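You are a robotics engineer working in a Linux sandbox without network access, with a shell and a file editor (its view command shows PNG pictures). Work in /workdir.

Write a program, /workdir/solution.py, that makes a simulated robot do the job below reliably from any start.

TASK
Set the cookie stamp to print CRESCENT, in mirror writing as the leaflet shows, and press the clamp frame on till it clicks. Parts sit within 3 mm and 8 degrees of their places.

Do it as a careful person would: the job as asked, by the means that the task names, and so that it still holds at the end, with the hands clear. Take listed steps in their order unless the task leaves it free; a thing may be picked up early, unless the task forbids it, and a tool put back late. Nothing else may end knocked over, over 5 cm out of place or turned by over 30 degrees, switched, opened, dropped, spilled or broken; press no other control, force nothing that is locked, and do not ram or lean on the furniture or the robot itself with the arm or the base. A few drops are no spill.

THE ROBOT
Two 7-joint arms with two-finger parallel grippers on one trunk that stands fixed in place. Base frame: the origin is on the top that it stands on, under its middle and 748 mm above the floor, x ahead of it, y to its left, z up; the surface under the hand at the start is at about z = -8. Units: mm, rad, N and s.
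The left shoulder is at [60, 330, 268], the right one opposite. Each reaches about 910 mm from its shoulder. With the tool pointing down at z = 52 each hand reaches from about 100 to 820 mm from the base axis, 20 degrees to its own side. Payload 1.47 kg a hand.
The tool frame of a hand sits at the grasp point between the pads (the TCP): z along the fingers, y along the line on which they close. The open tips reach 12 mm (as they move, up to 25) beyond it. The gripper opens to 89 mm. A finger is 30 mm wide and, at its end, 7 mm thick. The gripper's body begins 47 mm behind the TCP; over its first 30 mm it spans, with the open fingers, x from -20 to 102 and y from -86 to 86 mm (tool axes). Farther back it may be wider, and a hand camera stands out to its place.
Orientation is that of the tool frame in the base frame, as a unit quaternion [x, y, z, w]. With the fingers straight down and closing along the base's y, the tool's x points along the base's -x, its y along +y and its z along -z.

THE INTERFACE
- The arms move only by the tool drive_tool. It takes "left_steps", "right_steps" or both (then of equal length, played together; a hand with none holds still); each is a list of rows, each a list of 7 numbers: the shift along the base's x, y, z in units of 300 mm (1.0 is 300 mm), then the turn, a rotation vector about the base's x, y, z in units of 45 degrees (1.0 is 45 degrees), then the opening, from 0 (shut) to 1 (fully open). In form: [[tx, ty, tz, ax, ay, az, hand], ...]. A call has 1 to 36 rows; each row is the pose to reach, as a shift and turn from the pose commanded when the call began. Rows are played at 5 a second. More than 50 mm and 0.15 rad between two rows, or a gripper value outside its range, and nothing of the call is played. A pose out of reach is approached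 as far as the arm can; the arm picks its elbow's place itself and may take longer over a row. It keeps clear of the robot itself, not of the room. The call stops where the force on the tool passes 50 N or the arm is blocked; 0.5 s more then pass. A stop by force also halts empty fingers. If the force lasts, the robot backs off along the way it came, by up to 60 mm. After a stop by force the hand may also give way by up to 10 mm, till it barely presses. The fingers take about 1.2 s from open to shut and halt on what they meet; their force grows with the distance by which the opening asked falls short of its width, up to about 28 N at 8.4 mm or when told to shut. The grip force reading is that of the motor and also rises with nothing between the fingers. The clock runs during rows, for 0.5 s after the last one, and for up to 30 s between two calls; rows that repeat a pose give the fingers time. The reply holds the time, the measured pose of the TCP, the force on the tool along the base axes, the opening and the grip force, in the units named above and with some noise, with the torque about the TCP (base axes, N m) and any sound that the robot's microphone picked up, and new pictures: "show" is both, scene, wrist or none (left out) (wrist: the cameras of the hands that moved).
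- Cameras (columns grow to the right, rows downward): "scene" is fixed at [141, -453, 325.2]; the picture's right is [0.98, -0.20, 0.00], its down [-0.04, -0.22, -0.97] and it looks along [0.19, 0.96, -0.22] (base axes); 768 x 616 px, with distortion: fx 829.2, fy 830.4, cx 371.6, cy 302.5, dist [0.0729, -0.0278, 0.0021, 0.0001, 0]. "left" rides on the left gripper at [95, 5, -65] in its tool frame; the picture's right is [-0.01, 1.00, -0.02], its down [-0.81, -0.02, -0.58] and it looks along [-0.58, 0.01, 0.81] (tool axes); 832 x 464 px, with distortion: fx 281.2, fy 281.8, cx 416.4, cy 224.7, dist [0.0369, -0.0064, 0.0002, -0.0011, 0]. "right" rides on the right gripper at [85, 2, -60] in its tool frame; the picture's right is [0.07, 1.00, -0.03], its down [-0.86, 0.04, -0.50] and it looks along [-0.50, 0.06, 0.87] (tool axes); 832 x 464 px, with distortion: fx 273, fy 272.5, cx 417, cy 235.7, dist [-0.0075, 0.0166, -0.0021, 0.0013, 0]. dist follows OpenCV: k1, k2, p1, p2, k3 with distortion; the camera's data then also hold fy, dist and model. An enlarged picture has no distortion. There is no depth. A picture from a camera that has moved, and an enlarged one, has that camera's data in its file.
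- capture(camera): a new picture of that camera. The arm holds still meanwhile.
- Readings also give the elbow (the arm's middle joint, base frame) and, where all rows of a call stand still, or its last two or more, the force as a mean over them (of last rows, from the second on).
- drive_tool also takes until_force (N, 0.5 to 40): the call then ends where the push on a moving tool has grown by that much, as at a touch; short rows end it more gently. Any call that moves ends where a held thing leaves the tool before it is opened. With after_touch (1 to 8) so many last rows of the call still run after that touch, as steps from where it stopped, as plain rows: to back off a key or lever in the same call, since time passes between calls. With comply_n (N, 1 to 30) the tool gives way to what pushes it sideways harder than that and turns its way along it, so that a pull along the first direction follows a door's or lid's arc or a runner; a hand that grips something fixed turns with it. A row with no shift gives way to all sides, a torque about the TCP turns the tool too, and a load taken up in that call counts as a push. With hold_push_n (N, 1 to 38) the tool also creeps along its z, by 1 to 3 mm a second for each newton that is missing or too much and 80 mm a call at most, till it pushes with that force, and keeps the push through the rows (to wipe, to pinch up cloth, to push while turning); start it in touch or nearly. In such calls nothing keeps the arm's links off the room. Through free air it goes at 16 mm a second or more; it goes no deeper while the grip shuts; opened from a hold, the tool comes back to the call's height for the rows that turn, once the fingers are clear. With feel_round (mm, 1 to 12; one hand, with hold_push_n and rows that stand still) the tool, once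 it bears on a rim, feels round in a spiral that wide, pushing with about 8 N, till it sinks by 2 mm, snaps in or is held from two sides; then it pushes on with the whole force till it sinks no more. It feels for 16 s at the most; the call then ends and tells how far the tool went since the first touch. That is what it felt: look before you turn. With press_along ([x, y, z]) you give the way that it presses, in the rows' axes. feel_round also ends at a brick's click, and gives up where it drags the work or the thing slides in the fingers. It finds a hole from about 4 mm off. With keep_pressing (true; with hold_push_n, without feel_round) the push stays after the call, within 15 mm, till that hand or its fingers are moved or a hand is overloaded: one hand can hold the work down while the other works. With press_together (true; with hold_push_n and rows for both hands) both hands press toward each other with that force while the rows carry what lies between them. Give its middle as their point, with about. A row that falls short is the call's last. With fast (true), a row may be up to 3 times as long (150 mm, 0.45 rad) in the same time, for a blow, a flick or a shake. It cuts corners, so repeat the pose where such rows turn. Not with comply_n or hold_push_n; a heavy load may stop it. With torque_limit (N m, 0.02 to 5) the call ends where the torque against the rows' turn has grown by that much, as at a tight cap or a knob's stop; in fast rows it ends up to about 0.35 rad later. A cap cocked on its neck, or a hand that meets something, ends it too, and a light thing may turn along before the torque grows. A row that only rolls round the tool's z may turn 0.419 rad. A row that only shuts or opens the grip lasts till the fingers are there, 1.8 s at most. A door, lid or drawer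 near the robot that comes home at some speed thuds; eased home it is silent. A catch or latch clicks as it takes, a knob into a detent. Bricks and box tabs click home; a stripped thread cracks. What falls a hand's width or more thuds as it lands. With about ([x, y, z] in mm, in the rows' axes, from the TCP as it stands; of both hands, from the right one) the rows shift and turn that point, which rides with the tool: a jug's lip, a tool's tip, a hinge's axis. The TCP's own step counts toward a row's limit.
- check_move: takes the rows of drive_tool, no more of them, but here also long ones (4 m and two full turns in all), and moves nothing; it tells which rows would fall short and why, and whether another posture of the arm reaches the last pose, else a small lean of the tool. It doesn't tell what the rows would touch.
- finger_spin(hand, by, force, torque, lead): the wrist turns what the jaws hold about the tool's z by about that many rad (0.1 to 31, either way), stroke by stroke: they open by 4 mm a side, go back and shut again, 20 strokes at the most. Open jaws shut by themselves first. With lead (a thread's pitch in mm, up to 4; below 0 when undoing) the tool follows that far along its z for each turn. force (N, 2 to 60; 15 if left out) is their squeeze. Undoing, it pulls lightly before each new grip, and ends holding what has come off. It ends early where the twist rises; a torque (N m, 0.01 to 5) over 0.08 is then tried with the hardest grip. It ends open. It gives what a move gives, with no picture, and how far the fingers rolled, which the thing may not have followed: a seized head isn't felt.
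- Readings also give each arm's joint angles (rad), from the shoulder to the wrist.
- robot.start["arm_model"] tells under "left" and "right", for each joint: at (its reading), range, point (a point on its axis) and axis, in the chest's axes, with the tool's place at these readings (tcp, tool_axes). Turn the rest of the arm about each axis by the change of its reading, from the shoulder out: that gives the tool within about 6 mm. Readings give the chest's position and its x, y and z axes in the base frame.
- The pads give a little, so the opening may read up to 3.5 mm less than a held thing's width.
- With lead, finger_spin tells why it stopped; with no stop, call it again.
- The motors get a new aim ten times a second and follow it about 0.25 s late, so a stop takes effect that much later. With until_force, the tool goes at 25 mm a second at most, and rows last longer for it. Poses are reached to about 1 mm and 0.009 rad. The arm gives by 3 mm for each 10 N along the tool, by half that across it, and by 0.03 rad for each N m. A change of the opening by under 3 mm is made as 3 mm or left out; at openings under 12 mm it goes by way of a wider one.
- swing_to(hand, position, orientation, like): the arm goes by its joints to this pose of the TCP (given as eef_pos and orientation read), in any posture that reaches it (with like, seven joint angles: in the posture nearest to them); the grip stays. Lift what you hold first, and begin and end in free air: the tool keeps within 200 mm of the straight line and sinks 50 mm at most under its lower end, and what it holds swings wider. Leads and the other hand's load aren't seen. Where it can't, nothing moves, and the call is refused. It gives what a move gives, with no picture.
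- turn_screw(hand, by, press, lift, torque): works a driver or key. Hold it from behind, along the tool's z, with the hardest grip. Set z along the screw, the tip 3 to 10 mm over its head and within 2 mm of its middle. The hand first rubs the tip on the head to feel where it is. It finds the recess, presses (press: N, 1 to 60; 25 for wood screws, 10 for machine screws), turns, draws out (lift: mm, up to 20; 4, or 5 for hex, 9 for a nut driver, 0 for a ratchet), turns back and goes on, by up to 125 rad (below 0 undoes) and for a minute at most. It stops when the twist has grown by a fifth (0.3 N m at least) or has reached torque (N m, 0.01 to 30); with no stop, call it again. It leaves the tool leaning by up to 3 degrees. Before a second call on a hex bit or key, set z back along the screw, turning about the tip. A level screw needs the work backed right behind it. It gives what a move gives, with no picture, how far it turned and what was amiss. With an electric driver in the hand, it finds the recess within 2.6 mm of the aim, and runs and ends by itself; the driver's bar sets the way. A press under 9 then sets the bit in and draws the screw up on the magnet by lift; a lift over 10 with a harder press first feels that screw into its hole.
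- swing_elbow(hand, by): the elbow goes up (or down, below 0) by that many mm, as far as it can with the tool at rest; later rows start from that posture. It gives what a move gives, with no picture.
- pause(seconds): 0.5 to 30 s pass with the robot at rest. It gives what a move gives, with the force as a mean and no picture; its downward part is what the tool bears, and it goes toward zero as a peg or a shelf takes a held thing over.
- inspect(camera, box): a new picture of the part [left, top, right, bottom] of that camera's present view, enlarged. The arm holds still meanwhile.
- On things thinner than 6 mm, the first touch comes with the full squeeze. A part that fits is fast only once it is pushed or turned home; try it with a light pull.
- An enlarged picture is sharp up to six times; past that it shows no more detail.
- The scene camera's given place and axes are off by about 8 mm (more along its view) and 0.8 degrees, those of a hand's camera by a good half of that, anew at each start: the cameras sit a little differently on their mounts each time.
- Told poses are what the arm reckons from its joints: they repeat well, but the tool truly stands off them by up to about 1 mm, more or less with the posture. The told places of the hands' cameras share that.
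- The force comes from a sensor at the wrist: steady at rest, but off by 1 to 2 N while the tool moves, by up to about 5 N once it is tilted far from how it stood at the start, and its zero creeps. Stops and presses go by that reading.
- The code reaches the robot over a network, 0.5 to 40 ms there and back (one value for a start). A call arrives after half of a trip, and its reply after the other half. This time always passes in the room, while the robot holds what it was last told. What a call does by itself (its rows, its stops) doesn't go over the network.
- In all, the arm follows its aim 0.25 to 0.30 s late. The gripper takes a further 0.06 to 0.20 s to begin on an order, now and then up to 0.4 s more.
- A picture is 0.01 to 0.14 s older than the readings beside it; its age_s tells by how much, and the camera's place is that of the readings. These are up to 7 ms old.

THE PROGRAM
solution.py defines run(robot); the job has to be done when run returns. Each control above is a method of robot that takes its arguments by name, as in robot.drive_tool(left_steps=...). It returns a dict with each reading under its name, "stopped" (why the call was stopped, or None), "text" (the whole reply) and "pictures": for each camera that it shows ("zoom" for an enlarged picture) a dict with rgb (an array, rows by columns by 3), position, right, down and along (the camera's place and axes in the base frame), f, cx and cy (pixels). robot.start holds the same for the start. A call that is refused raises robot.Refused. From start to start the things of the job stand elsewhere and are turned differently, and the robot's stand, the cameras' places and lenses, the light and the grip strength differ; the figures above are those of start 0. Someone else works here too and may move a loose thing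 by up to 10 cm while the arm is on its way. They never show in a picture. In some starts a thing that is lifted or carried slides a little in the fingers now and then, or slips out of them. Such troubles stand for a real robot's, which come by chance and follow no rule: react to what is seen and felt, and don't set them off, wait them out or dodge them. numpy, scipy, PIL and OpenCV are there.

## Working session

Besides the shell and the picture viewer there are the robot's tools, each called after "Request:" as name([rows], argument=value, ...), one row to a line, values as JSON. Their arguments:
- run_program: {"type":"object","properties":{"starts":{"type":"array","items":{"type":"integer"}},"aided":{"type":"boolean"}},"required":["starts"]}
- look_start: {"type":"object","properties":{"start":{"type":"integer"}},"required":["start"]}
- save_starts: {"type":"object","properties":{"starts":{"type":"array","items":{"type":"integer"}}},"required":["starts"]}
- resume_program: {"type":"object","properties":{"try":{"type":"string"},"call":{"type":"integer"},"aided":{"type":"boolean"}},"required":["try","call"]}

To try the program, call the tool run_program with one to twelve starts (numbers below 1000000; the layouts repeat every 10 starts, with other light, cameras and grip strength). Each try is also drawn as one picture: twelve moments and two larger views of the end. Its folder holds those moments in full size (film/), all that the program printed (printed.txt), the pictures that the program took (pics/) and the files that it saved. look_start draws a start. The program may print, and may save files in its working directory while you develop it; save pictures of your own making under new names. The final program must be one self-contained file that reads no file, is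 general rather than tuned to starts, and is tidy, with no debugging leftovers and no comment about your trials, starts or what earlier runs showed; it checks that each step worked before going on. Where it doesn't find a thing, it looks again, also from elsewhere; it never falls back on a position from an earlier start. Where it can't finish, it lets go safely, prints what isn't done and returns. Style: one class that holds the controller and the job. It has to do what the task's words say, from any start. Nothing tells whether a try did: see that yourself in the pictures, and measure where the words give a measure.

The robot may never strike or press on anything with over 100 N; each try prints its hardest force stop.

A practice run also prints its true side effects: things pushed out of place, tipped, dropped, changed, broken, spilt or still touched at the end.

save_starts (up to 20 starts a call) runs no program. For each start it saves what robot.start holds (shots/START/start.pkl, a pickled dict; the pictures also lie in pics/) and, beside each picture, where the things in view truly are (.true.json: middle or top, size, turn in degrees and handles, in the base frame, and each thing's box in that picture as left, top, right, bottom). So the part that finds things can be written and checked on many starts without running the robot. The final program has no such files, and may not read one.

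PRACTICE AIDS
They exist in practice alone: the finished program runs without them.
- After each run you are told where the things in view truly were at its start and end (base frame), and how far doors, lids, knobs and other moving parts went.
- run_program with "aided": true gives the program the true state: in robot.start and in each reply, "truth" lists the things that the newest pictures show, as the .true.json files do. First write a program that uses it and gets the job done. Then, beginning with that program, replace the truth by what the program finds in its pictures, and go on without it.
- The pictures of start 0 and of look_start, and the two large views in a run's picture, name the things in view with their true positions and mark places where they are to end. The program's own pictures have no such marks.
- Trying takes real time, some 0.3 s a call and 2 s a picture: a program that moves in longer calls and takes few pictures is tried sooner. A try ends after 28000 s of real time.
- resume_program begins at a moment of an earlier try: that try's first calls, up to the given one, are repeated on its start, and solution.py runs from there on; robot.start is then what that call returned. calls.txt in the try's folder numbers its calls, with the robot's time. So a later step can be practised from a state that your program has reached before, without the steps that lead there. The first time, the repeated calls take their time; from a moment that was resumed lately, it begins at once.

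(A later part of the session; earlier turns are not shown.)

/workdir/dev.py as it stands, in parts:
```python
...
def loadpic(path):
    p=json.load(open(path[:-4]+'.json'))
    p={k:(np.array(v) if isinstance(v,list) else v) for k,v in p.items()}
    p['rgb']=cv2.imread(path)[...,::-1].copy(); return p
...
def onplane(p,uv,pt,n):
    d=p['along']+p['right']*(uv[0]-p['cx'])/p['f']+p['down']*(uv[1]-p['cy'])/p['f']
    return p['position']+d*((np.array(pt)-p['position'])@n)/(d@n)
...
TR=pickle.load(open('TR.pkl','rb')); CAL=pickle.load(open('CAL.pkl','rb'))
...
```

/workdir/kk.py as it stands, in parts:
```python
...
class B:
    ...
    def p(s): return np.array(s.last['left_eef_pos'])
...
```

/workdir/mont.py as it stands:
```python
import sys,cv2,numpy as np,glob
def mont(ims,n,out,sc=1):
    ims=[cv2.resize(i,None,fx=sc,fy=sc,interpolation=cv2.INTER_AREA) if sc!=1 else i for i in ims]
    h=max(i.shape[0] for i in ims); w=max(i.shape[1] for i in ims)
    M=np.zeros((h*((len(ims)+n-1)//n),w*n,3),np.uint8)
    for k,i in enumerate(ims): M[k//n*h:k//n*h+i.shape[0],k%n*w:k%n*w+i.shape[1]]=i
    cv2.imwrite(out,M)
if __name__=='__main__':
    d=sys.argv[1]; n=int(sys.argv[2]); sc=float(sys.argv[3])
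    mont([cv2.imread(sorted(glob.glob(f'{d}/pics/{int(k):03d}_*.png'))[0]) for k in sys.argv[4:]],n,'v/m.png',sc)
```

View /workdir/v/m.png

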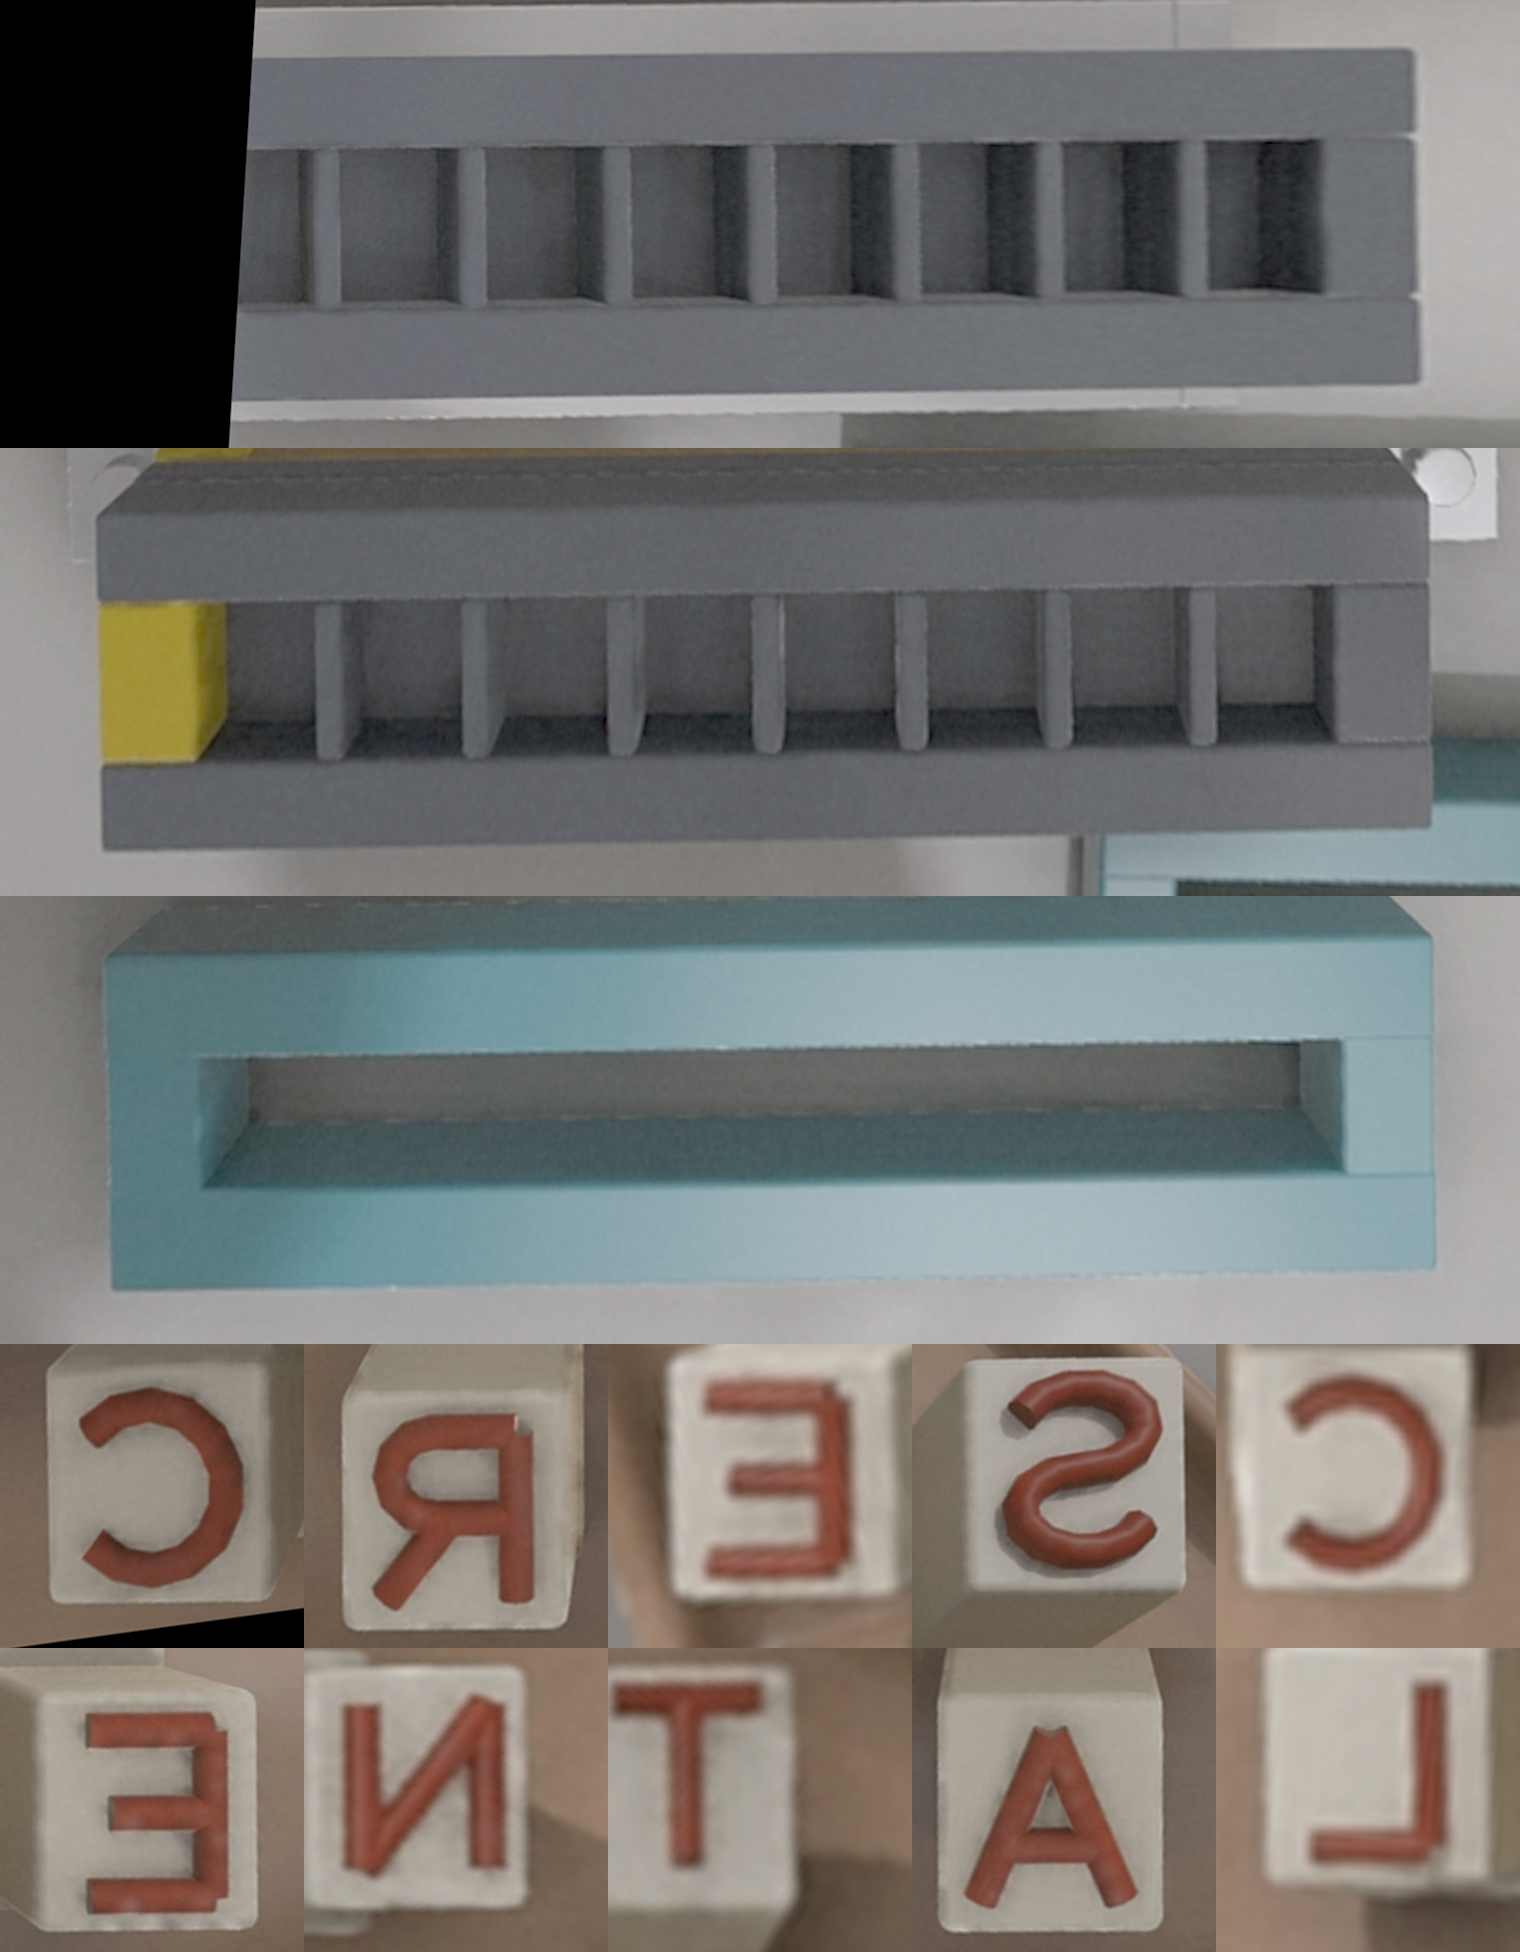

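```bash
cd /workdir; cat > p1_vision.py <<'E'
"""Sets the cookie stamp to CRESCENT in mirror writing and presses the clamp frame on.

The left hand does the job, guided by its own camera. Lengths are in mm and angles in rad.
A pose is a 4x4 matrix in the base frame. The kit's shapes are given for a stamp 160 mm long;
its true size is measured, and the poses of its parts carry that scale.
"""
import cv2
import numpy as np
from scipy.ndimage import gaussian_filter1d, map_coordinates
from scipy.optimize import least_squares
from scipy.spatial.transform import Rotation

WORD = "CRESCENT"
X, Y, Z = np.eye(3)

# Stamp: origin in the middle of its top, x away from the yellow end, y toward the letters' heads.
STAMP_HALF = (80.0, 20.4)
STAMP_OVER_TABLE = 43.0
PLATE_DEPTH = 12.0
MARK_LENGTH = 11.4
POCKET_PITCH = 17.5
POCKET_HALF = (7.2, 9.65)
POCKET_DEPTH = 6.5
# Letter block: origin in the middle of its sole, y toward the letter's head.
FOOT_HALF = (6.7, 9.22)
FOOT_HEIGHT = 6.3
BODY_HALF = (6.4, 7.05)
BLOCK_HEIGHT = 25.0
STROKE_RADIUS = 1.0
# Clamp frame: origin in the middle of its underside; its outline is that of the stamp.
FRAME_HEIGHT = 12.3
WINDOW_HALF = (68.6, 8.05)
TRAY_FLOOR = 3.7

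# The strokes of the mirrored letters, as seen from above.
GLYPHS = {
    "C": [[(-3.6, 3.6), (-2.0, 4.7), (-0.3, 5.0), (1.3, 4.6), (2.7, 3.5), (3.6, 1.9), (3.9, 0),
           (3.6, -1.9), (2.7, -3.5), (1.3, -4.6), (-0.3, -5.0), (-2.0, -4.7), (-3.6, -3.6)]],
    "R": [[(3.8, -5), (3.8, 5), (-1.3, 5), (-2.6, 4.6), (-3.5, 3.7), (-3.8, 2.4), (-3.5, 1.1),
           (-2.6, 0.2), (-1.3, -0.2), (3.8, -0.2)], [(-0.5, -0.2), (-3.8, -5)]],
    "E": [[(-3.8, 5), (3.8, 5), (3.8, -5), (-3.8, -5)], [(3.8, 0), (-2.4, 0)]],
    "S": [[(-3.4, 3.4), (-1.9, 4.7), (0.3, 5), (2.5, 4.4), (3.6, 3), (3.4, 1.5), (1.8, 0.4), (0, 0),
           (-1.9, -0.4), (-3.5, -1.5), (-3.8, -3), (-2.6, -4.4), (-0.3, -5), (2, -4.7), (3.6, -3.4)]],
    "N": [[(3.8, -5), (3.8, 5), (-3.8, -5), (-3.8, 5)]],
    "T": [[(-4.2, 5), (4.2, 5)], [(0, 5), (0, -5)]],
    "A": [[(-4.2, -5), (0, 5), (4.2, -5)], [(-2.8, -1.8), (2.8, -1.8)]],
    "L": [[(3.8, 5), (3.8, -5), (-3.8, -5)]],
}

LIGHT, DARK, YELLOW, TEAL, RED = range(5)


# ---------------------------------------------------------------- poses

def unit(v):
    return v / np.linalg.norm(v, axis=-1, keepdims=True)


def wrap(angle):
    return (angle + np.pi) % (2 * np.pi) - np.pi


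def pose(place=(0, 0, 0), turn=(0, 0, 0), scale=1.0):
    matrix = np.eye(4)
    matrix[:3, :3] = Rotation.from_rotvec(turn).as_matrix() * scale
    matrix[:3, 3] = place
    return matrix


def apply(matrix, points):
    return np.asarray(points, float) @ matrix[:3, :3].T + matrix[:3, 3]


def rigid(matrix):
    """The pose without its scale."""
    return matrix @ pose(scale=1 / np.linalg.norm(matrix[:3, 0]))


def heading(matrix):
    return np.arctan2(matrix[1, 0], matrix[0, 0])


def nudged(matrix, change):
    """The pose shifted by change[:3] and turned about its own origin by change[3:]."""
    moved = pose(turn=change[3:6]) @ matrix
    moved[:3, 3] = matrix[:3, 3] + change[:3]
    return moved


def change_to(start, end):
    """The shift and turn that nudge one pose into another."""
    turn = Rotation.from_matrix(rigid(end)[:3, :3] @ rigid(start)[:3, :3].T)
    return np.r_[end[:3, 3] - start[:3, 3], turn.as_rotvec()]


def hand_down(place, yaw, lean=0.0):
    """A tool pose with the fingers down and the camera toward yaw; lean steepens its view."""
    return pose(place, Z * yaw) @ pose(turn=X * np.pi) @ pose(turn=Y * lean)


# ---------------------------------------------------------------- shapes

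def rim(a, b, face, other_face, radius, colour, spacing):
    """Samples of a rounded edge, one per row: axis point, direction, both faces, radius, colour."""
    count = max(1, round(np.linalg.norm(b - a) / spacing))
    points = a + np.outer((np.arange(count) + 0.5) / count, b - a)
    return np.c_[points, np.tile(np.r_[unit(b - a), face, other_face, radius, colour], (count, 1))]


def box(half, low, high, radius, colour, spacing, x=0.0, hollow=False):
    """The edges of a box, or of a window through a plate."""
    middle = np.array([x, 0, (low + high) / 2])
    outward = np.array([-1, -1, 1]) if hollow else np.ones(3)
    inner = np.r_[half, (high - low) / 2] - radius * outward
    edges = [(X, Y, Z), (Y, Z, X)] if hollow else [(X, Y, Z), (Y, Z, X), (Z, X, Y)]
    return np.vstack([rim(middle + (a + b - along) * inner, middle + (a + b + along) * inner,
                          a * outward, b * outward, radius, colour, spacing)
                      for along, u, v in edges for a in (u, -u) for b in (v, -v)])


def glyph(letter):
    """Both flanks of the raised strokes, except where another stroke joins or comes close."""
    flanks = []
    for stroke in GLYPHS[letter]:
        points = np.c_[stroke, np.full(len(stroke), BLOCK_HEIGHT)]
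        for a, b in zip(points, points[1:]):
            side = unit(np.cross(Z, b - a))
            flanks += [rim(a, b, s, s, STROKE_RADIUS, RED, 0.5) for s in (side, -side)]
    flanks = np.vstack(flanks)
    beside = flanks[:, :3] + 1.6 * STROKE_RADIUS * flanks[:, 6:9]
    room = np.linalg.norm(beside[:, None] - flanks[:, :3], axis=2).min(axis=1)
    return flanks[room > 1.5 * STROKE_RADIUS]


def stamp_shape():
    plate = box(STAMP_HALF, -PLATE_DEPTH, 0, 1.0, DARK, 2.0)
    mark = box((MARK_LENGTH / 2, POCKET_HALF[1]), -POCKET_DEPTH, 0, 1.0, YELLOW, 0.7,
               x=MARK_LENGTH / 2 - STAMP_HALF[0])
    edges = np.vstack([plate, mark])
    return edges[edges[:, 2] > -1.01]


def frame_shape():
    return np.vstack([box(STAMP_HALF, 0, FRAME_HEIGHT, 0.4, TEAL, 1.5),
                      box(WINDOW_HALF, 0, FRAME_HEIGHT, 0.4, TEAL, 1.5, hollow=True)])


def block_shape(letter):
    return np.vstack([glyph(letter), box(FOOT_HALF, 0, FOOT_HEIGHT, 0.9, LIGHT, 0.6),
                      box(BODY_HALF, FOOT_HEIGHT, BLOCK_HEIGHT, 0.9, LIGHT, 0.6)])


# ---------------------------------------------------------------- pictures

def colour_maps(rgb, grey):
    """How light, dark, yellow, teal and red each pixel is; a clear edge is a step of about 1."""
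    r, g, b = cv2.split(cv2.GaussianBlur(rgb.astype(np.float32), (0, 0), 0.8) / np.float32(grey))
    light = (r + g + b) / 3
    norm = light + 0.12
    return [2 * light, -2 * light, (np.minimum(r, g) - b) / norm,
            2 * (np.minimum(g, b) - r) / norm, 1.5 * (r - g - np.abs(g - b)) / norm]


def pixels(view, points):
    local = apply(np.linalg.inv(view["camera"]), points)
    return view["centre"] + view["f"] * local[..., :2] / np.maximum(local[..., 2:], 1.0)


def sample(view, colour, points):
    """A colour map's values where these points show; NaN outside the picture."""
    uv = pixels(view, points)
    return map_coordinates(view["maps"][colour], [uv[..., 1], uv[..., 0]], order=1, cval=np.nan)


def on_level(view, uv, z):
    """The points at height z that show at these pixels."""
    uv = (np.asarray(uv) - view["centre"]) / view["f"]
    rays = uv @ view["camera"][:3, :2].T + view["camera"][:3, 2]
    eye = view["camera"][:3, 3]
    return eye + rays * (z - eye[2]) / np.minimum(rays[..., 2:], -1e-3)


def blobs(view, colour, level, z, smallest, largest):
    """The patches of a colour that cover so many square mm at height z, each as its points."""
    count, labels, stats, _ = cv2.connectedComponentsWithStats(np.uint8(view["maps"][colour] > level))
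    for i in range(1, count):
        left, top, width, height, area = stats[i]
        if area >= 12:
            rows, columns = np.nonzero(labels[top:top + height, left:left + width] == i)
            uv = np.c_[columns + left, rows + top]
            a, b, c = on_level(view, uv.mean(axis=0) + [[0, 0], [1, 0], [0, 1]], z)
            if smallest < area * np.linalg.norm(np.cross(b - a, c - a)) < largest:
                yield on_level(view, uv, z)


def trace(view, shape, where, reach):
    """Seeks the shape's outline within reach mm of where it should show.

    Gives the outline's points (in the shape's axes), the normals of the planes of sight in
    which they were found (in the camera's axes), and how many points were sought.
    """
    eye = apply(np.linalg.inv(where), view["camera"][:3, 3])
    axis, along, face, other_face = (shape[:, i:i + 3] for i in (0, 3, 6, 9))
    out = unit(np.cross(along, axis - eye))
    out *= np.sign(np.sum(out * (face + other_face), axis=1))[:, None]
    shows = np.minimum(np.sum(out * face, axis=1), np.sum(out * other_face, axis=1)) > 0
    points = axis + out * shape[:, 12:13]
    step = 0.5 * np.median(np.linalg.norm(points - eye, axis=1)) / view["f"]
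    offsets = step * np.arange(-round(reach / step) - 5, round(reach / step) + 6)
    across = apply(where, points[:, None] + out[:, None] * offsets[:, None])
    values = np.full(across.shape[:2], np.nan)
    for colour in np.unique(shape[:, 13]):
        chosen = shows & (shape[:, 13] == colour)
        values[chosen] = sample(view, int(colour), across[chosen])
    sought = np.isfinite(values).all(axis=1)
    fall = -gaussian_filter1d(np.nan_to_num(values), 1.5, axis=1, order=1, mode="nearest")
    best = 1 + np.argmax((fall * np.exp(-0.7 * (offsets / offsets[-1]) ** 2))[:, 1:-1], axis=1)
    rows = np.arange(len(shape))
    for _ in range(2):
        uphill = np.argmax([fall[rows, best + i] for i in (-1, 0, 1)], axis=0) - 1
        best = np.clip(best + uphill, 1, len(offsets) - 2)
    before, peak, after = (fall[rows, best + i] for i in (-1, 0, 1))
    found = sought & (peak > 0.012) & (peak > np.maximum(before, after))
    between = 0.5 * (after - before) / np.maximum(2 * peak - before - after, 1e-9)
    seen = points + out * (offsets[best] + step * between)[:, None]
    normals = np.cross(along, seen - eye) @ where[:3, :3].T @ view["camera"][:3, :3]
    return points[found], unit(normals[found]), int(sought.sum())


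def misfit(camera, where, traced):
    """By how many mm the traced points miss their planes of sight."""
    points, normals, _ = traced
    return np.sum(apply(np.linalg.inv(camera) @ where, points) * normals, axis=1)


def fit(views, shape, guess, slack, reaches):
    """Refines a pose that is known to within slack (three shifts and three turns).

    Gives the pose and the share of the outline that was found in its place.
    """
    slack = np.asarray(slack, float)
    change = np.zeros(6)
    for reach in reaches:
        traces = [trace(view, shape, nudged(guess, change * slack), reach) for view in views]
        tolerance = max(0.1, reach / 5)

        def misses(c):
            where = nudged(guess, c * slack)
            return np.concatenate([misfit(v["camera"], where, t) for v, t in zip(views, traces)])

        change = least_squares(lambda c: np.r_[softened(misses(c) / tolerance), 2 * c], change).x
    fitting = np.sum(np.abs(misses(change)) < 2.5 * tolerance)
    return nudged(guess, change * slack), fitting / max(30, sum(t[2] for t in traces))


def softened(errors):
    """Errors rescaled so that their squares give little weight to outliers."""
    return np.sign(errors) * np.sqrt(np.log1p(errors ** 2))


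def find_stamp(view, z):
    """The best fitting dark bar with a yellow end at about height z, and how well it fits."""
    yaws = np.radians(np.arange(0, 360, 1.0))
    along = np.c_[np.cos(yaws), np.sin(yaws), 0 * yaws][:, None]
    across = np.cross(Z, along)
    best = None, 0.0
    for patch in blobs(view, YELLOW, 0.55, z, 90, 900):
        mark = np.median(patch, axis=0)
        line = mark + along * np.arange(15, 130, 5)[:, None]
        bar, flanks = (np.mean([sample(view, LIGHT, line + across * y) for y in ys], axis=0)
                       for ys in ((-14, 0, 14), (-34, -27, 27, 34)))
        contrast = np.nan_to_num((flanks - bar) / (flanks + bar)).mean(axis=1)
        if contrast.max() > 0.1 and mark[0] < WORK_AREA[0][1]:
            guess = pose(mark, Z * yaws[contrast.argmax()]) @ pose(X * (STAMP_HALF[0] - MARK_LENGTH / 2))
            found = fit([view], stamp_shape(), guess, (30, 30, 30, 0.01, 0.01, 0.2), (8, 6, 4, 2, 1))
            best = max(best, found, key=lambda f: f[1])
    return best

WORK_AREA = ((60, 480), (-80, 700))
E
cat >> dev.py <<'E'
def mkview(M,p,grey,cal=np.zeros(6)):
    T=np.eye(4); T[:3]=np.c_[p['right'],p['down'],p['along'],p['position']]
    rgb=p['rgb']
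    if 'dist' in p:
        K=np.array([[p['f'],0,p['cx']],[0,p['fy'],p['cy']],[0,0,1]]); K2=K.copy(); K2[1,1]=p['f']
        rgb=cv2.undistort(rgb,K,p['dist'],None,K2)
    return dict(told=T,camera=T@M.pose(cal[:3],cal[3:]),f=p['f'],centre=np.array([p['cx'],p['cy']]),maps=M.colour_maps(rgb,grey),rgb=rgb)
def overlay(M,v,shape,where,reach=1,g=.7):
    im=(255*(v['rgb'][...,::-1]/255.)**g).astype(np.uint8).copy()
    t=M.trace(v,shape,where,reach); e=M.misfit(v['camera'],where,t)
    for uv,x in zip(M.pixels(v,M.apply(where,t[0])),e):
        cv2.circle(im,tuple((uv*16).astype(int).tolist()),16,(0,255,0) if abs(x)<.25 else (255,0,255),-1,cv2.LINE_AA,4)
    return im
E
cat > t1.py <<'E'
from dev import *
import p1_vision as M, time
for s in (0,1,2,3,5,6,7,8):
    L=pickle.load(open(f'runs/006_start{s}/log.pkl','rb'))
    grey=np.median(L[0][1]['pictures']['left']['rgb'][:230].reshape(-1,3),0)
    V=[mkview(M,list(r['pictures'].values())[0],grey) for t,r in L if t in('over','stamp')]
    t0=time.time(); F=[M.find_stamp(v,33) for v in V]
    T=[t for t in TR[s] if t['name']=='stamp block'][0]
    print(s,[round(f[1],2) for f in F],round(time.time()-t0,1),end=' ')
    V,F=zip(*[(v,f[0]) for v,f in zip(V,F) if f[1]>.5])
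    tr=[M.trace(v,M.stamp_shape(),f,1) for v,f in zip(V,F)]
    def res(x):
        W=M.pose(x[6:9],M.Z*x[9],x[10]); C=M.pose(x[:3],x[3:6])
        return np.r_[M.softened(np.concatenate([M.misfit(v['told']@C,W,t) for v,t in zip(V,tr)])/.3),x[:3]/3,x[3:6]/.007]
    x=least_squares(res,np.r_[np.zeros(6),F[0][:3,3],M.heading(F[0]),1],x_scale='jac').x
    W=M.pose(x[6:9],M.Z*x[9],x[10]); C=M.pose(x[:3],x[3:6])
    print(x[:3],x[3:6]*1000,'err',x[6:9]-[*T['centre'][:2],T['foot_top_z'][1]],round(np.degrees(x[9])-T['yaw'],1),round(160*x[10]-T['size'][0],1),np.array([np.median(abs(M.misfit(v['told']@C,W,t))) for v,t in zip(V,tr)]))
E
python3 t1.py | sed 's/np.float64//g'
```

```text
0 [(0.76), (0.86), (0.4), (0.42), (0.94)] 0.2 [ -2.42   2.32 -11.06] [  4.29   1.73 -10.08] err [ 0.23  3.36 10.08] 0.6 -12.0 [0.12 0.07 0.08]
1 [(0.69), (0.89), (1.0), (0.79), (0.76)] 0.2 [-4.4  -2.53  7.31] [-13.93  -0.44   6.32] err [ 3.39 -0.68  2.37] -0.6 -5.1 [0.16 0.02 0.15 0.09 0.13]
2 [(0.82), (1.0), (1.0), (0.77), (0.97)] 0.2 [-4.88  6.86  3.22] [-5.36  5.04 -5.96] err [-0.   -0.04  0.33] 0.4 -1.2 [0.13 0.1  0.13 0.07 0.13]
3 [(0.46), (0.97), (0.94), (1.0), (0.96)] 0.2 [-2.99 -3.66 -3.1 ] [-11.38   1.24  -2.99] err [1.67 0.24 0.94] 0.1 -7.1 [0.2  0.13 0.08 0.13]
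5 [(0.73), (0.94), (1.0), (0.9), (0.74)] 0.2 [-8.09 -3.06 -3.6 ] [-10.51   7.66  -8.36] err [ 0.02 -1.1  -1.71] 1.0 0.6 [0.13 0.07 0.1  0.08 0.09]
6 [0.0, (0.24), (1.0), (0.75), (0.93)] 0.2 [-2.54 -2.55 -0.63] [-14.64   6.49   9.29] err [ -1.15   0.14 -14.15] -0.3 2.7 [0.05 0.11 0.04]
7 [0.0, 0.0, (1.0), (0.36), (0.83)] 0.1 [4.57 1.57 1.42] [-8.71 10.11  3.13] err [ 1.35 -2.02 -6.64] 0.1 1.0 [0.04 0.08]
8 [(0.86), (0.92), (0.86), (0.94), (0.74)] 0.2 [-2.38 -0.06  8.22] [ 4.86  1.42 -5.36] err [0.74 0.38 1.39] 0.7 -0.8 [0.12 0.13 0.07 0.07 0.07]/workdir/p1_vision.py:272: RuntimeWarning: invalid value encountered in divide
  contrast = np.nan_to_num((flanks - bar) / (flanks + bar)).mean(axis=1)
```

```bash
cd /workdir; python3 - <<'E' 2>/dev/null
from dev import *
import p1_vision as M
ims=[]
for s,i in ((0,2),(0,3),(6,1),(7,1),(7,3),(1,4)):
    L=pickle.load(open(f'runs/006_start{s}/log.pkl','rb'))
    grey=np.median(L[0][1]['pictures']['left']['rgb'][:230].reshape(-1,3),0)
    v=[mkview(M,list(r['pictures'].values())[0],grey) for t,r in L if t in('over','stamp')][i]
    f,q=M.find_stamp(v,33); print(s,grey,q,np.percentile(v['maps'][M.YELLOW],99.95))
    ims.append(overlay(M,v,M.stamp_shape(),f) if f is not None else v['rgb'][...,::-1])
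mont(ims,2,'v/m.png',.8)
E
```

```text
0 [116. 111. 107.] 0.40441176470588236 0.8560797
0 [116. 111. 107.] 0.41935483870967744 0.9162295
6 [143. 135. 134.] 0.24064171122994651 0.7073291
7 [114. 114. 115.] 0.0 0.7684777
7 [114. 114. 115.] 0.36129032258064514 0.76956236
1 [144. 134. 132.] 0.7573529411764706 0.7081628
```

View /workdir/v/m.png

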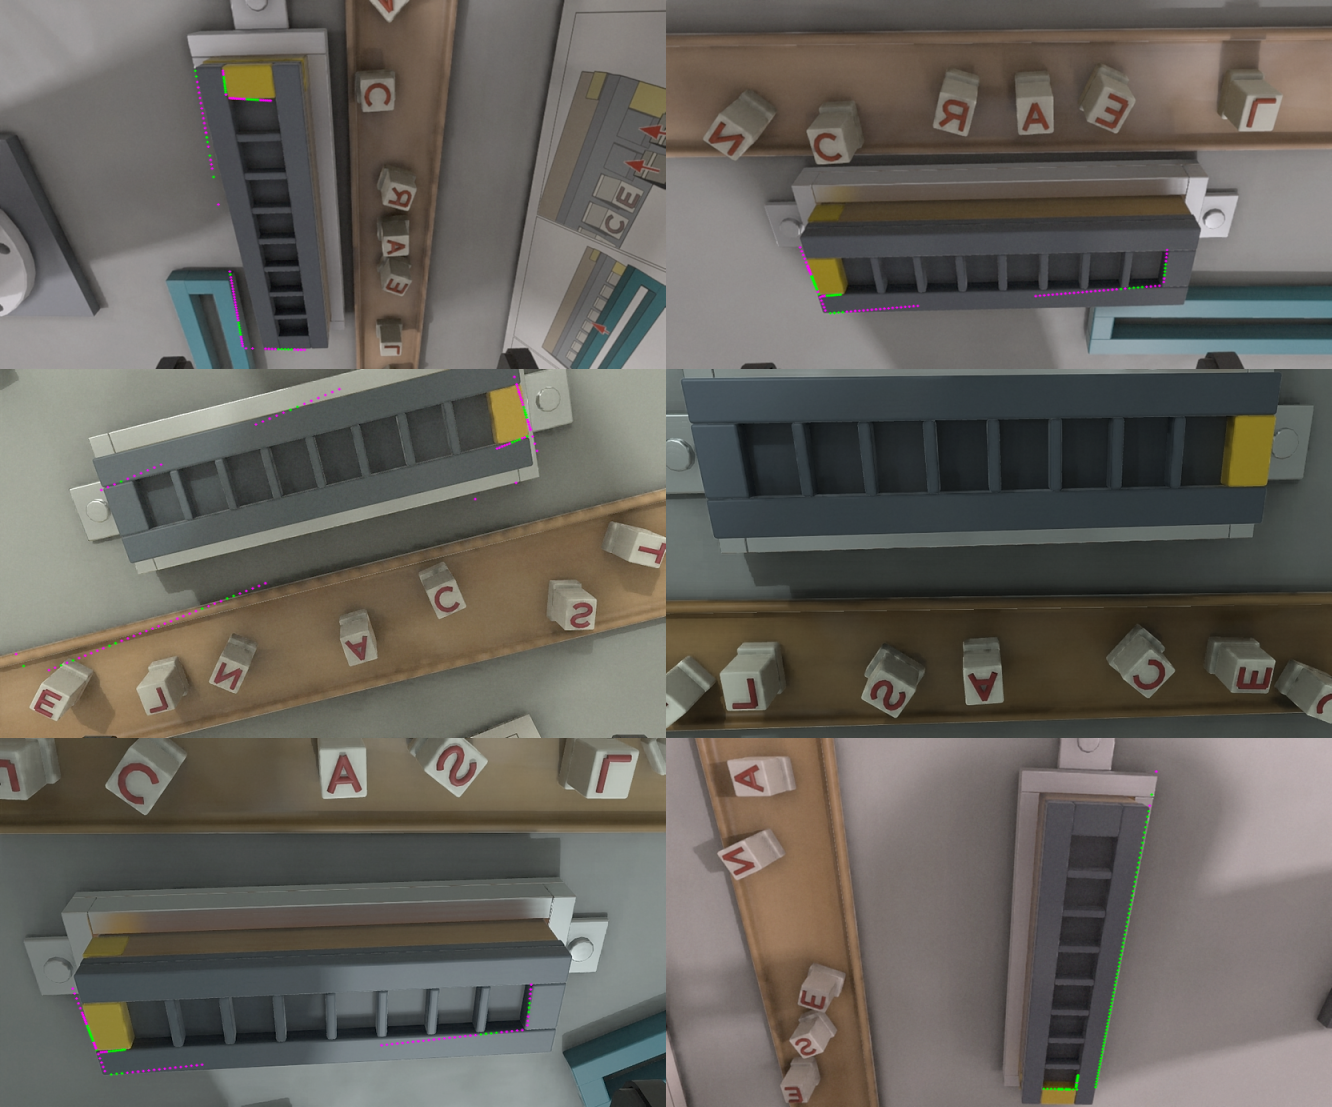

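```bash
cd /workdir; cat > ed.py <<'E'
import re
def sub(path,old,new,count=1):
    s=open(path).read()
    assert s.count(old)>=1,('missing',old[:60])
    assert count==0 or s.count(old)==count,('multiple',s.count(old),old[:60])
    open(path,'w').write(s.replace(old,new))
def setdef(path,name,new):
    """replace a function or method"""
    s=open(path).read()
    m=re.search(r'^( *)def '+name+r'\(',s,re.M); assert m,name
    ind=len(m.group(1))
    e=re.search(r'^ {0,%d}[^ \n]'%ind,s[s.index('\n',m.end()):],re.M)
    end=s.index('\n',m.end())+e.start() if e else len(s)
    tail=s[end:]
    gap='' if not new.strip() else ('\n\n' if tail.startswith(' ') else '\n\n\n' if tail else '\n')
    open(path,'w').write(s[:m.start()]+new.strip('\n')+gap+tail)
E
python3 - <<'E'
from ed import *
P='p1_vision.py'
setdef(P,'stamp_shape','''
def pocket_x(index):
    return ((len(WORD) - 1) / 2 - index) * POCKET_PITCH


def stamp_shape(first_empty=0):
    """The outline of the stamp's top and the rims of its empty pockets."""
    edges = np.vstack([box(STAMP_HALF, -POCKET_DEPTH, 0, 1.0, DARK, 2.5)]
                      + [box(POCKET_HALF, -POCKET_DEPTH, 0, 1.0, LIT, 2.5, pocket_x(i), hollow=True)
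                         for i in range(first_empty, len(WORD))])
    return edges[edges[:, 2] > -1.01]
''')
sub(P,'PLATE_DEPTH = 12.0\n','')
sub(P,'LIGHT, DARK, YELLOW, TEAL, RED = range(5)','# What falls off across an edge. A LIT edge also shows where a top meets its own shaded wall.\nLIGHT, LIT, DARK, YELLOW, TEAL, RED = range(6)')
setdef(P,'colour_maps','''
def colour_maps(rgb):
    """How light, dark, yellow, teal and red each pixel is; a clear edge is a step of about 1."""
    r, g, b = cv2.split(cv2.GaussianBlur(rgb.astype(np.float32), (0, 0), 0.8) / 64)
    light = (r + g + b) / 3
    norm = light + 0.2
    return [light, light, -light, (np.minimum(r, g) - b) / norm,
            2 * (np.minimum(g, b) - r) / norm, 1.5 * (r - g - np.abs(g - b)) / norm]
''')
sub(P,'''def trace(view, shape, where, reach):''','''def outline(shape, eye):
    """Where the rounded edges show from the eye: points, directions across, and which do show."""
    axis, along, face, other_face = (shape[:, i:i + 3] for i in (0, 3, 6, 9))
    corner, lit = unit(face + other_face), shape[:, 13] == LIT
    out = unit(np.cross(along, axis - eye))
    out *= np.sign(np.sum(out * np.where(lit[:, None], corner * (X + Y), corner), axis=1))[:, None]
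    grazed = np.minimum(np.sum(out * face, axis=1), np.sum(out * other_face, axis=1)) > 0
    return axis + np.where(grazed[:, None], out, corner) * shape[:, 12:13], out, grazed | lit


def trace(view, shape, where, reach):''')
s=open(P).read(); a=s.index('    axis, along, face, other_face',s.index('def trace')); b=s.index('    step = 0.5')
open(P,'w').write(s[:a]+'    points, out, shows = outline(shape, eye)\n'+s[b:])
sub(P,'np.cross(along, seen - eye)','np.cross(shape[:, 3:6], seen - eye)')
sub(P,'peak > 0.012','peak > 0.007')
setdef(P,'find_stamp','''
def support(view, shape, guesses, width):
    """For each of many similar poses, how much of the shape's outline shows within width mm of it."""
    guesses = np.asarray(guesses)
    eye = apply(np.linalg.inv(guesses[len(guesses) // 2]), view["camera"][:3, 3])
    points, out, shows = outline(shape, eye)
    total = 0
    for colour in np.unique(shape[:, 13]):
        chosen = shows & (shape[:, 13] == colour)
        inside, outside = (sample(view, int(colour), (points + side * out)[chosen]
                                  @ guesses[:, :3, :3].transpose(0, 2, 1) + guesses[:, None, :3, 3])
                           for side in (-width, width))
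        total += np.nansum(np.tanh((inside - outside) / 0.12), axis=1)
    return total / shows.sum()


def find_stamp(view, z):
    """The best fitting row of pockets beside a yellow mark at about height z, and how well it fits."""
    shape = stamp_shape()
    to_middle = pose(X * (STAMP_HALF[0] - MARK_LENGTH / 2))
    variants = np.array([pose((x, y, 0), scale=size) @ to_middle for size in np.arange(0.84, 1.17, 0.012)
                         for x in (-3, -1.5, 0, 1.5) for y in (-1.5, 0, 1.5)])
    yaws = np.radians(np.arange(0, 360, 1.0))
    best = None, 0.0
    for patch in blobs(view, YELLOW, 0.7 * np.percentile(view["maps"][YELLOW], 99.98), z, 70, 700):
        mark = np.median(patch, axis=0)
        if mark[0] > WORK_AREA[0][1]:
            continue
        rays = [pose(mark, Z * yaw) for yaw in yaws]
        rays.sort(key=lambda ray: -support(view, shape[::3], ray @ variants[7::12], 1.5).max())
        scores = np.array([support(view, shape, ray @ variants, 1.0) for ray in rays[:8]])
        if scores.max() > 0.2:
            ray, variant = np.unravel_index(scores.argmax(), scores.shape)
            found = fit([view], shape, rays[ray] @ variants[variant], (9, 9, 9, 0.01, 0.01, 0.1), (2.5, 1.5, 1.2))
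            best = max(best, found, key=lambda f: f[1])
    return best
''')
sub('dev.py','M.colour_maps(rgb,grey)','M.colour_maps(rgb)')
E
python3 t1.py | sed 's/np.float64//g'
```

```text
0 [(0.69), (0.88), (0.94), (0.92), (0.98)] 1.5 [-1.12  0.69 -3.75] [ 6.67  4.   -5.3 ] err [ 0.32 -0.66  4.65] 0.4 -1.9 [0.3  0.18 0.13 0.17 0.16]
1 [(0.72), (0.71), (1.0), (0.93), (1.0)] 1.6 [-5.18 -2.44 -0.69] [-9.44  4.5   3.93] err [ 0.99  0.41 -0.66] -0.4 0.0 [0.24 0.23 0.11 0.12 0.13]
2 [(0.68), (0.83), (1.0), (0.93), (1.0)] 1.6 [-4.39  7.31  1.55] [-3.41  2.66  0.34] err [-0.41  0.28  0.07] 0.0 -0.1 [0.33 0.22 0.19 0.11 0.15]
3 [(0.7), (0.88), (0.98), (0.93), (1.0)] 1.5 [-4.09 -2.59 -7.39] [-3.54  7.21 -4.99] err [ 0.36 -0.1  -1.35] 0.2 -2.3 [0.34 0.25 0.13 0.13 0.17]
5 [0.0, (0.84), (1.0), (0.91), (0.93)] 1.2 [-8.36 -2.94  0.06] [ -8.46  10.55 -11.18] err [ 0.57 -1.15 -2.37] 1.2 -2.0 [0.15 0.15 0.15 0.18]
6 [0.0, (0.84), (1.0), (0.91), (0.96)] 1.7 [ -3.14   6.8  -15.33] [-3.28 10.85 -9.35] err [-1.47 -0.92 -0.22] 0.7 4.7 [0.18 0.13 0.2  0.14]
7 [(0.79), (0.75), (1.0), (0.91), (0.98)] 1.4 [-1.21  0.69  5.43] [-3.31 15.1  -8.2 ] err [-0.44 -0.16 -2.33] 0.9 -1.2 [0.25 0.16 0.11 0.17 0.14]
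8 [(0.85), (0.82), (1.0), (0.91), (0.99)] 1.4 [-2.41  0.34  6.6 ] [ 7.39  1.5  -1.65] err [0.1  0.44 0.5 ] 0.4 0.5 [0.19 0.33 0.09 0.17 0.13]
```

```bash
cd /workdir; python3 - <<'E'
from ed import *
P='p1_vision.py'
sub(P,'\nWORK_AREA = ((60, 480), (-80, 700))\n','''

def find_line(view, origin, headings, distances, span, rating):
    """The best rated line on the table, as a point on it and its normal (away from origin)."""
    best = -np.inf, None, None
    for angle in headings:
        normal = np.array([np.cos(angle), np.sin(angle), 0])
        lines = origin + normal * distances[:, None, None] + np.cross(Z, normal) * span[:, None]
        scores = np.nan_to_num(rating(lambda colour, off: sample(view, colour, lines + normal * off))).mean(axis=1)
        best = max(best, (scores.max(), origin + normal * distances[scores.argmax()], normal), key=lambda b: b[0])
    print("line", best) #DBG
    return best[1:]


def find_bounds(view, origin):
    """The side wall and the leaning leaflet, each as a point and a normal toward the free room."""
    def wall_foot(look):
        return np.clip(np.minimum(look(LIGHT, -12), look(LIGHT, 16)) / look(LIGHT, 0) - 1, -0.4, 0.4) \\
            - np.abs(look(YELLOW, -12) - look(YELLOW, 16))

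    def sheet_edge(look):
        step = np.minimum(look(LIGHT, 3), look(LIGHT, 22)) / np.maximum(look(LIGHT, -3), look(LIGHT, -14))
        return np.clip(step - 1, 0, 0.2) * (np.abs(look(YELLOW, -14) - look(YELLOW, 22)) < 0.08)

    wall = find_line(view, origin, np.radians(np.arange(60, 120, 0.5)), np.arange(130, 420, 1.5),
                     np.arange(-150, 150, 6), wall_foot)
    edge, away = find_line(view, origin, np.radians(np.arange(-40, 40, 0.5)), np.arange(90, 340, 1.5),
                           np.arange(-300, 240, 8), sheet_edge)
    return [(wall[0], -wall[1]), (edge, Z * np.sin(LEAFLET_LEAN) - away * np.cos(LEAFLET_LEAN))]
''')
sub(P,'TRAY_FLOOR = 3.7\n','TRAY_FLOOR = 3.7\nLEAFLET_LEAN = 0.5\nWORK_AREA = ((60, 480), (-80, 700))\n')
E
python3 - <<'E' 2>&1 | sed 's/np.float64//g'
from dev import *
import p1_vision as M
for s in range(10):
    v=mkview(M,loadpic(f'runs/006_start{s}/pics/002_left.png'),0)
    T=[t for t in TR[s] if t['name']=='stamp block'][0]; Lf=max([t for t in TR[s] if t['name']=='leaflet'],key=lambda t:t['centre'][1])
    o=np.array([*T['centre'][:2],-8]); M.print=lambda n,b:print(round(b[0],2),end=' ')
    w,l=M.find_bounds(v,o)
    a=np.radians(Lf['yaw']+90); n=np.array([np.cos(a),np.sin(a),0])
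    print(s,'wall',round((o-w[0])@w[1],1),round(np.degrees(np.arctan2(w[1][1],w[1][0]))-T['yaw'],1),'leaf',round((l[0]-Lf['centre'])@n+Lf['size'][1]/2,1),round(np.degrees(np.arctan2(-l[1][1],-l[1][0])-a),1))
p=loadpic('start0/pics/000_scene.png'); a=np.radians(7); n=np.array([np.cos(a),np.sin(a),0]); m=np.cross([0,0,1],n); c=np.array([555,264,0])
for uv,sg in (((557,147),1),((673,555),-1)):
    q=onplane(p,uv,c+sg*221*m,m); print((q-c)@n,q[2])
E
```

```text
/workdir/p1_vision.py:326: RuntimeWarning: invalid value encountered in divide
  return np.clip(np.minimum(look(LIGHT, -12), look(LIGHT, 16)) / look(LIGHT, 0) - 1, -0.4, 0.4) \
/workdir/p1_vision.py:326: RuntimeWarning: divide by zero encountered in divide
  return np.clip(np.minimum(look(LIGHT, -12), look(LIGHT, 16)) / look(LIGHT, 0) - 1, -0.4, 0.4) \
0.37 0.09 0 wall 250.0 0.5 leaf 4.6 -0.5
0.4 0.12 1 wall 248.5 -0.5 leaf 1.1 0.0
0.39 0.13 2 wall 251.5 -0.0 leaf -7.8 -0.5
0.39 0.09 3 wall 241.0 0.0 leaf 1.0 0.0
0.31 0.15 4 wall 236.5 -0.5 leaf 4.0 -0.5
0.39 0.12 5 wall 245.5 0.5 leaf 0.0 0.5
0.39 0.07 6 wall 241.0 -0.5 leaf -10.7 -1.0
0.39 0.12 7 wall 245.5 1.0 leaf -0.8 0.0
0.38 0.12 8 wall 254.5 -0.0 leaf 10.0 0.0
0.3 0.12 9 wall 239.5 -0.0 leaf 7.5 -0.5
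28.20442158201224 285.430393036257
-125.412975601026 18.186756663895324
```

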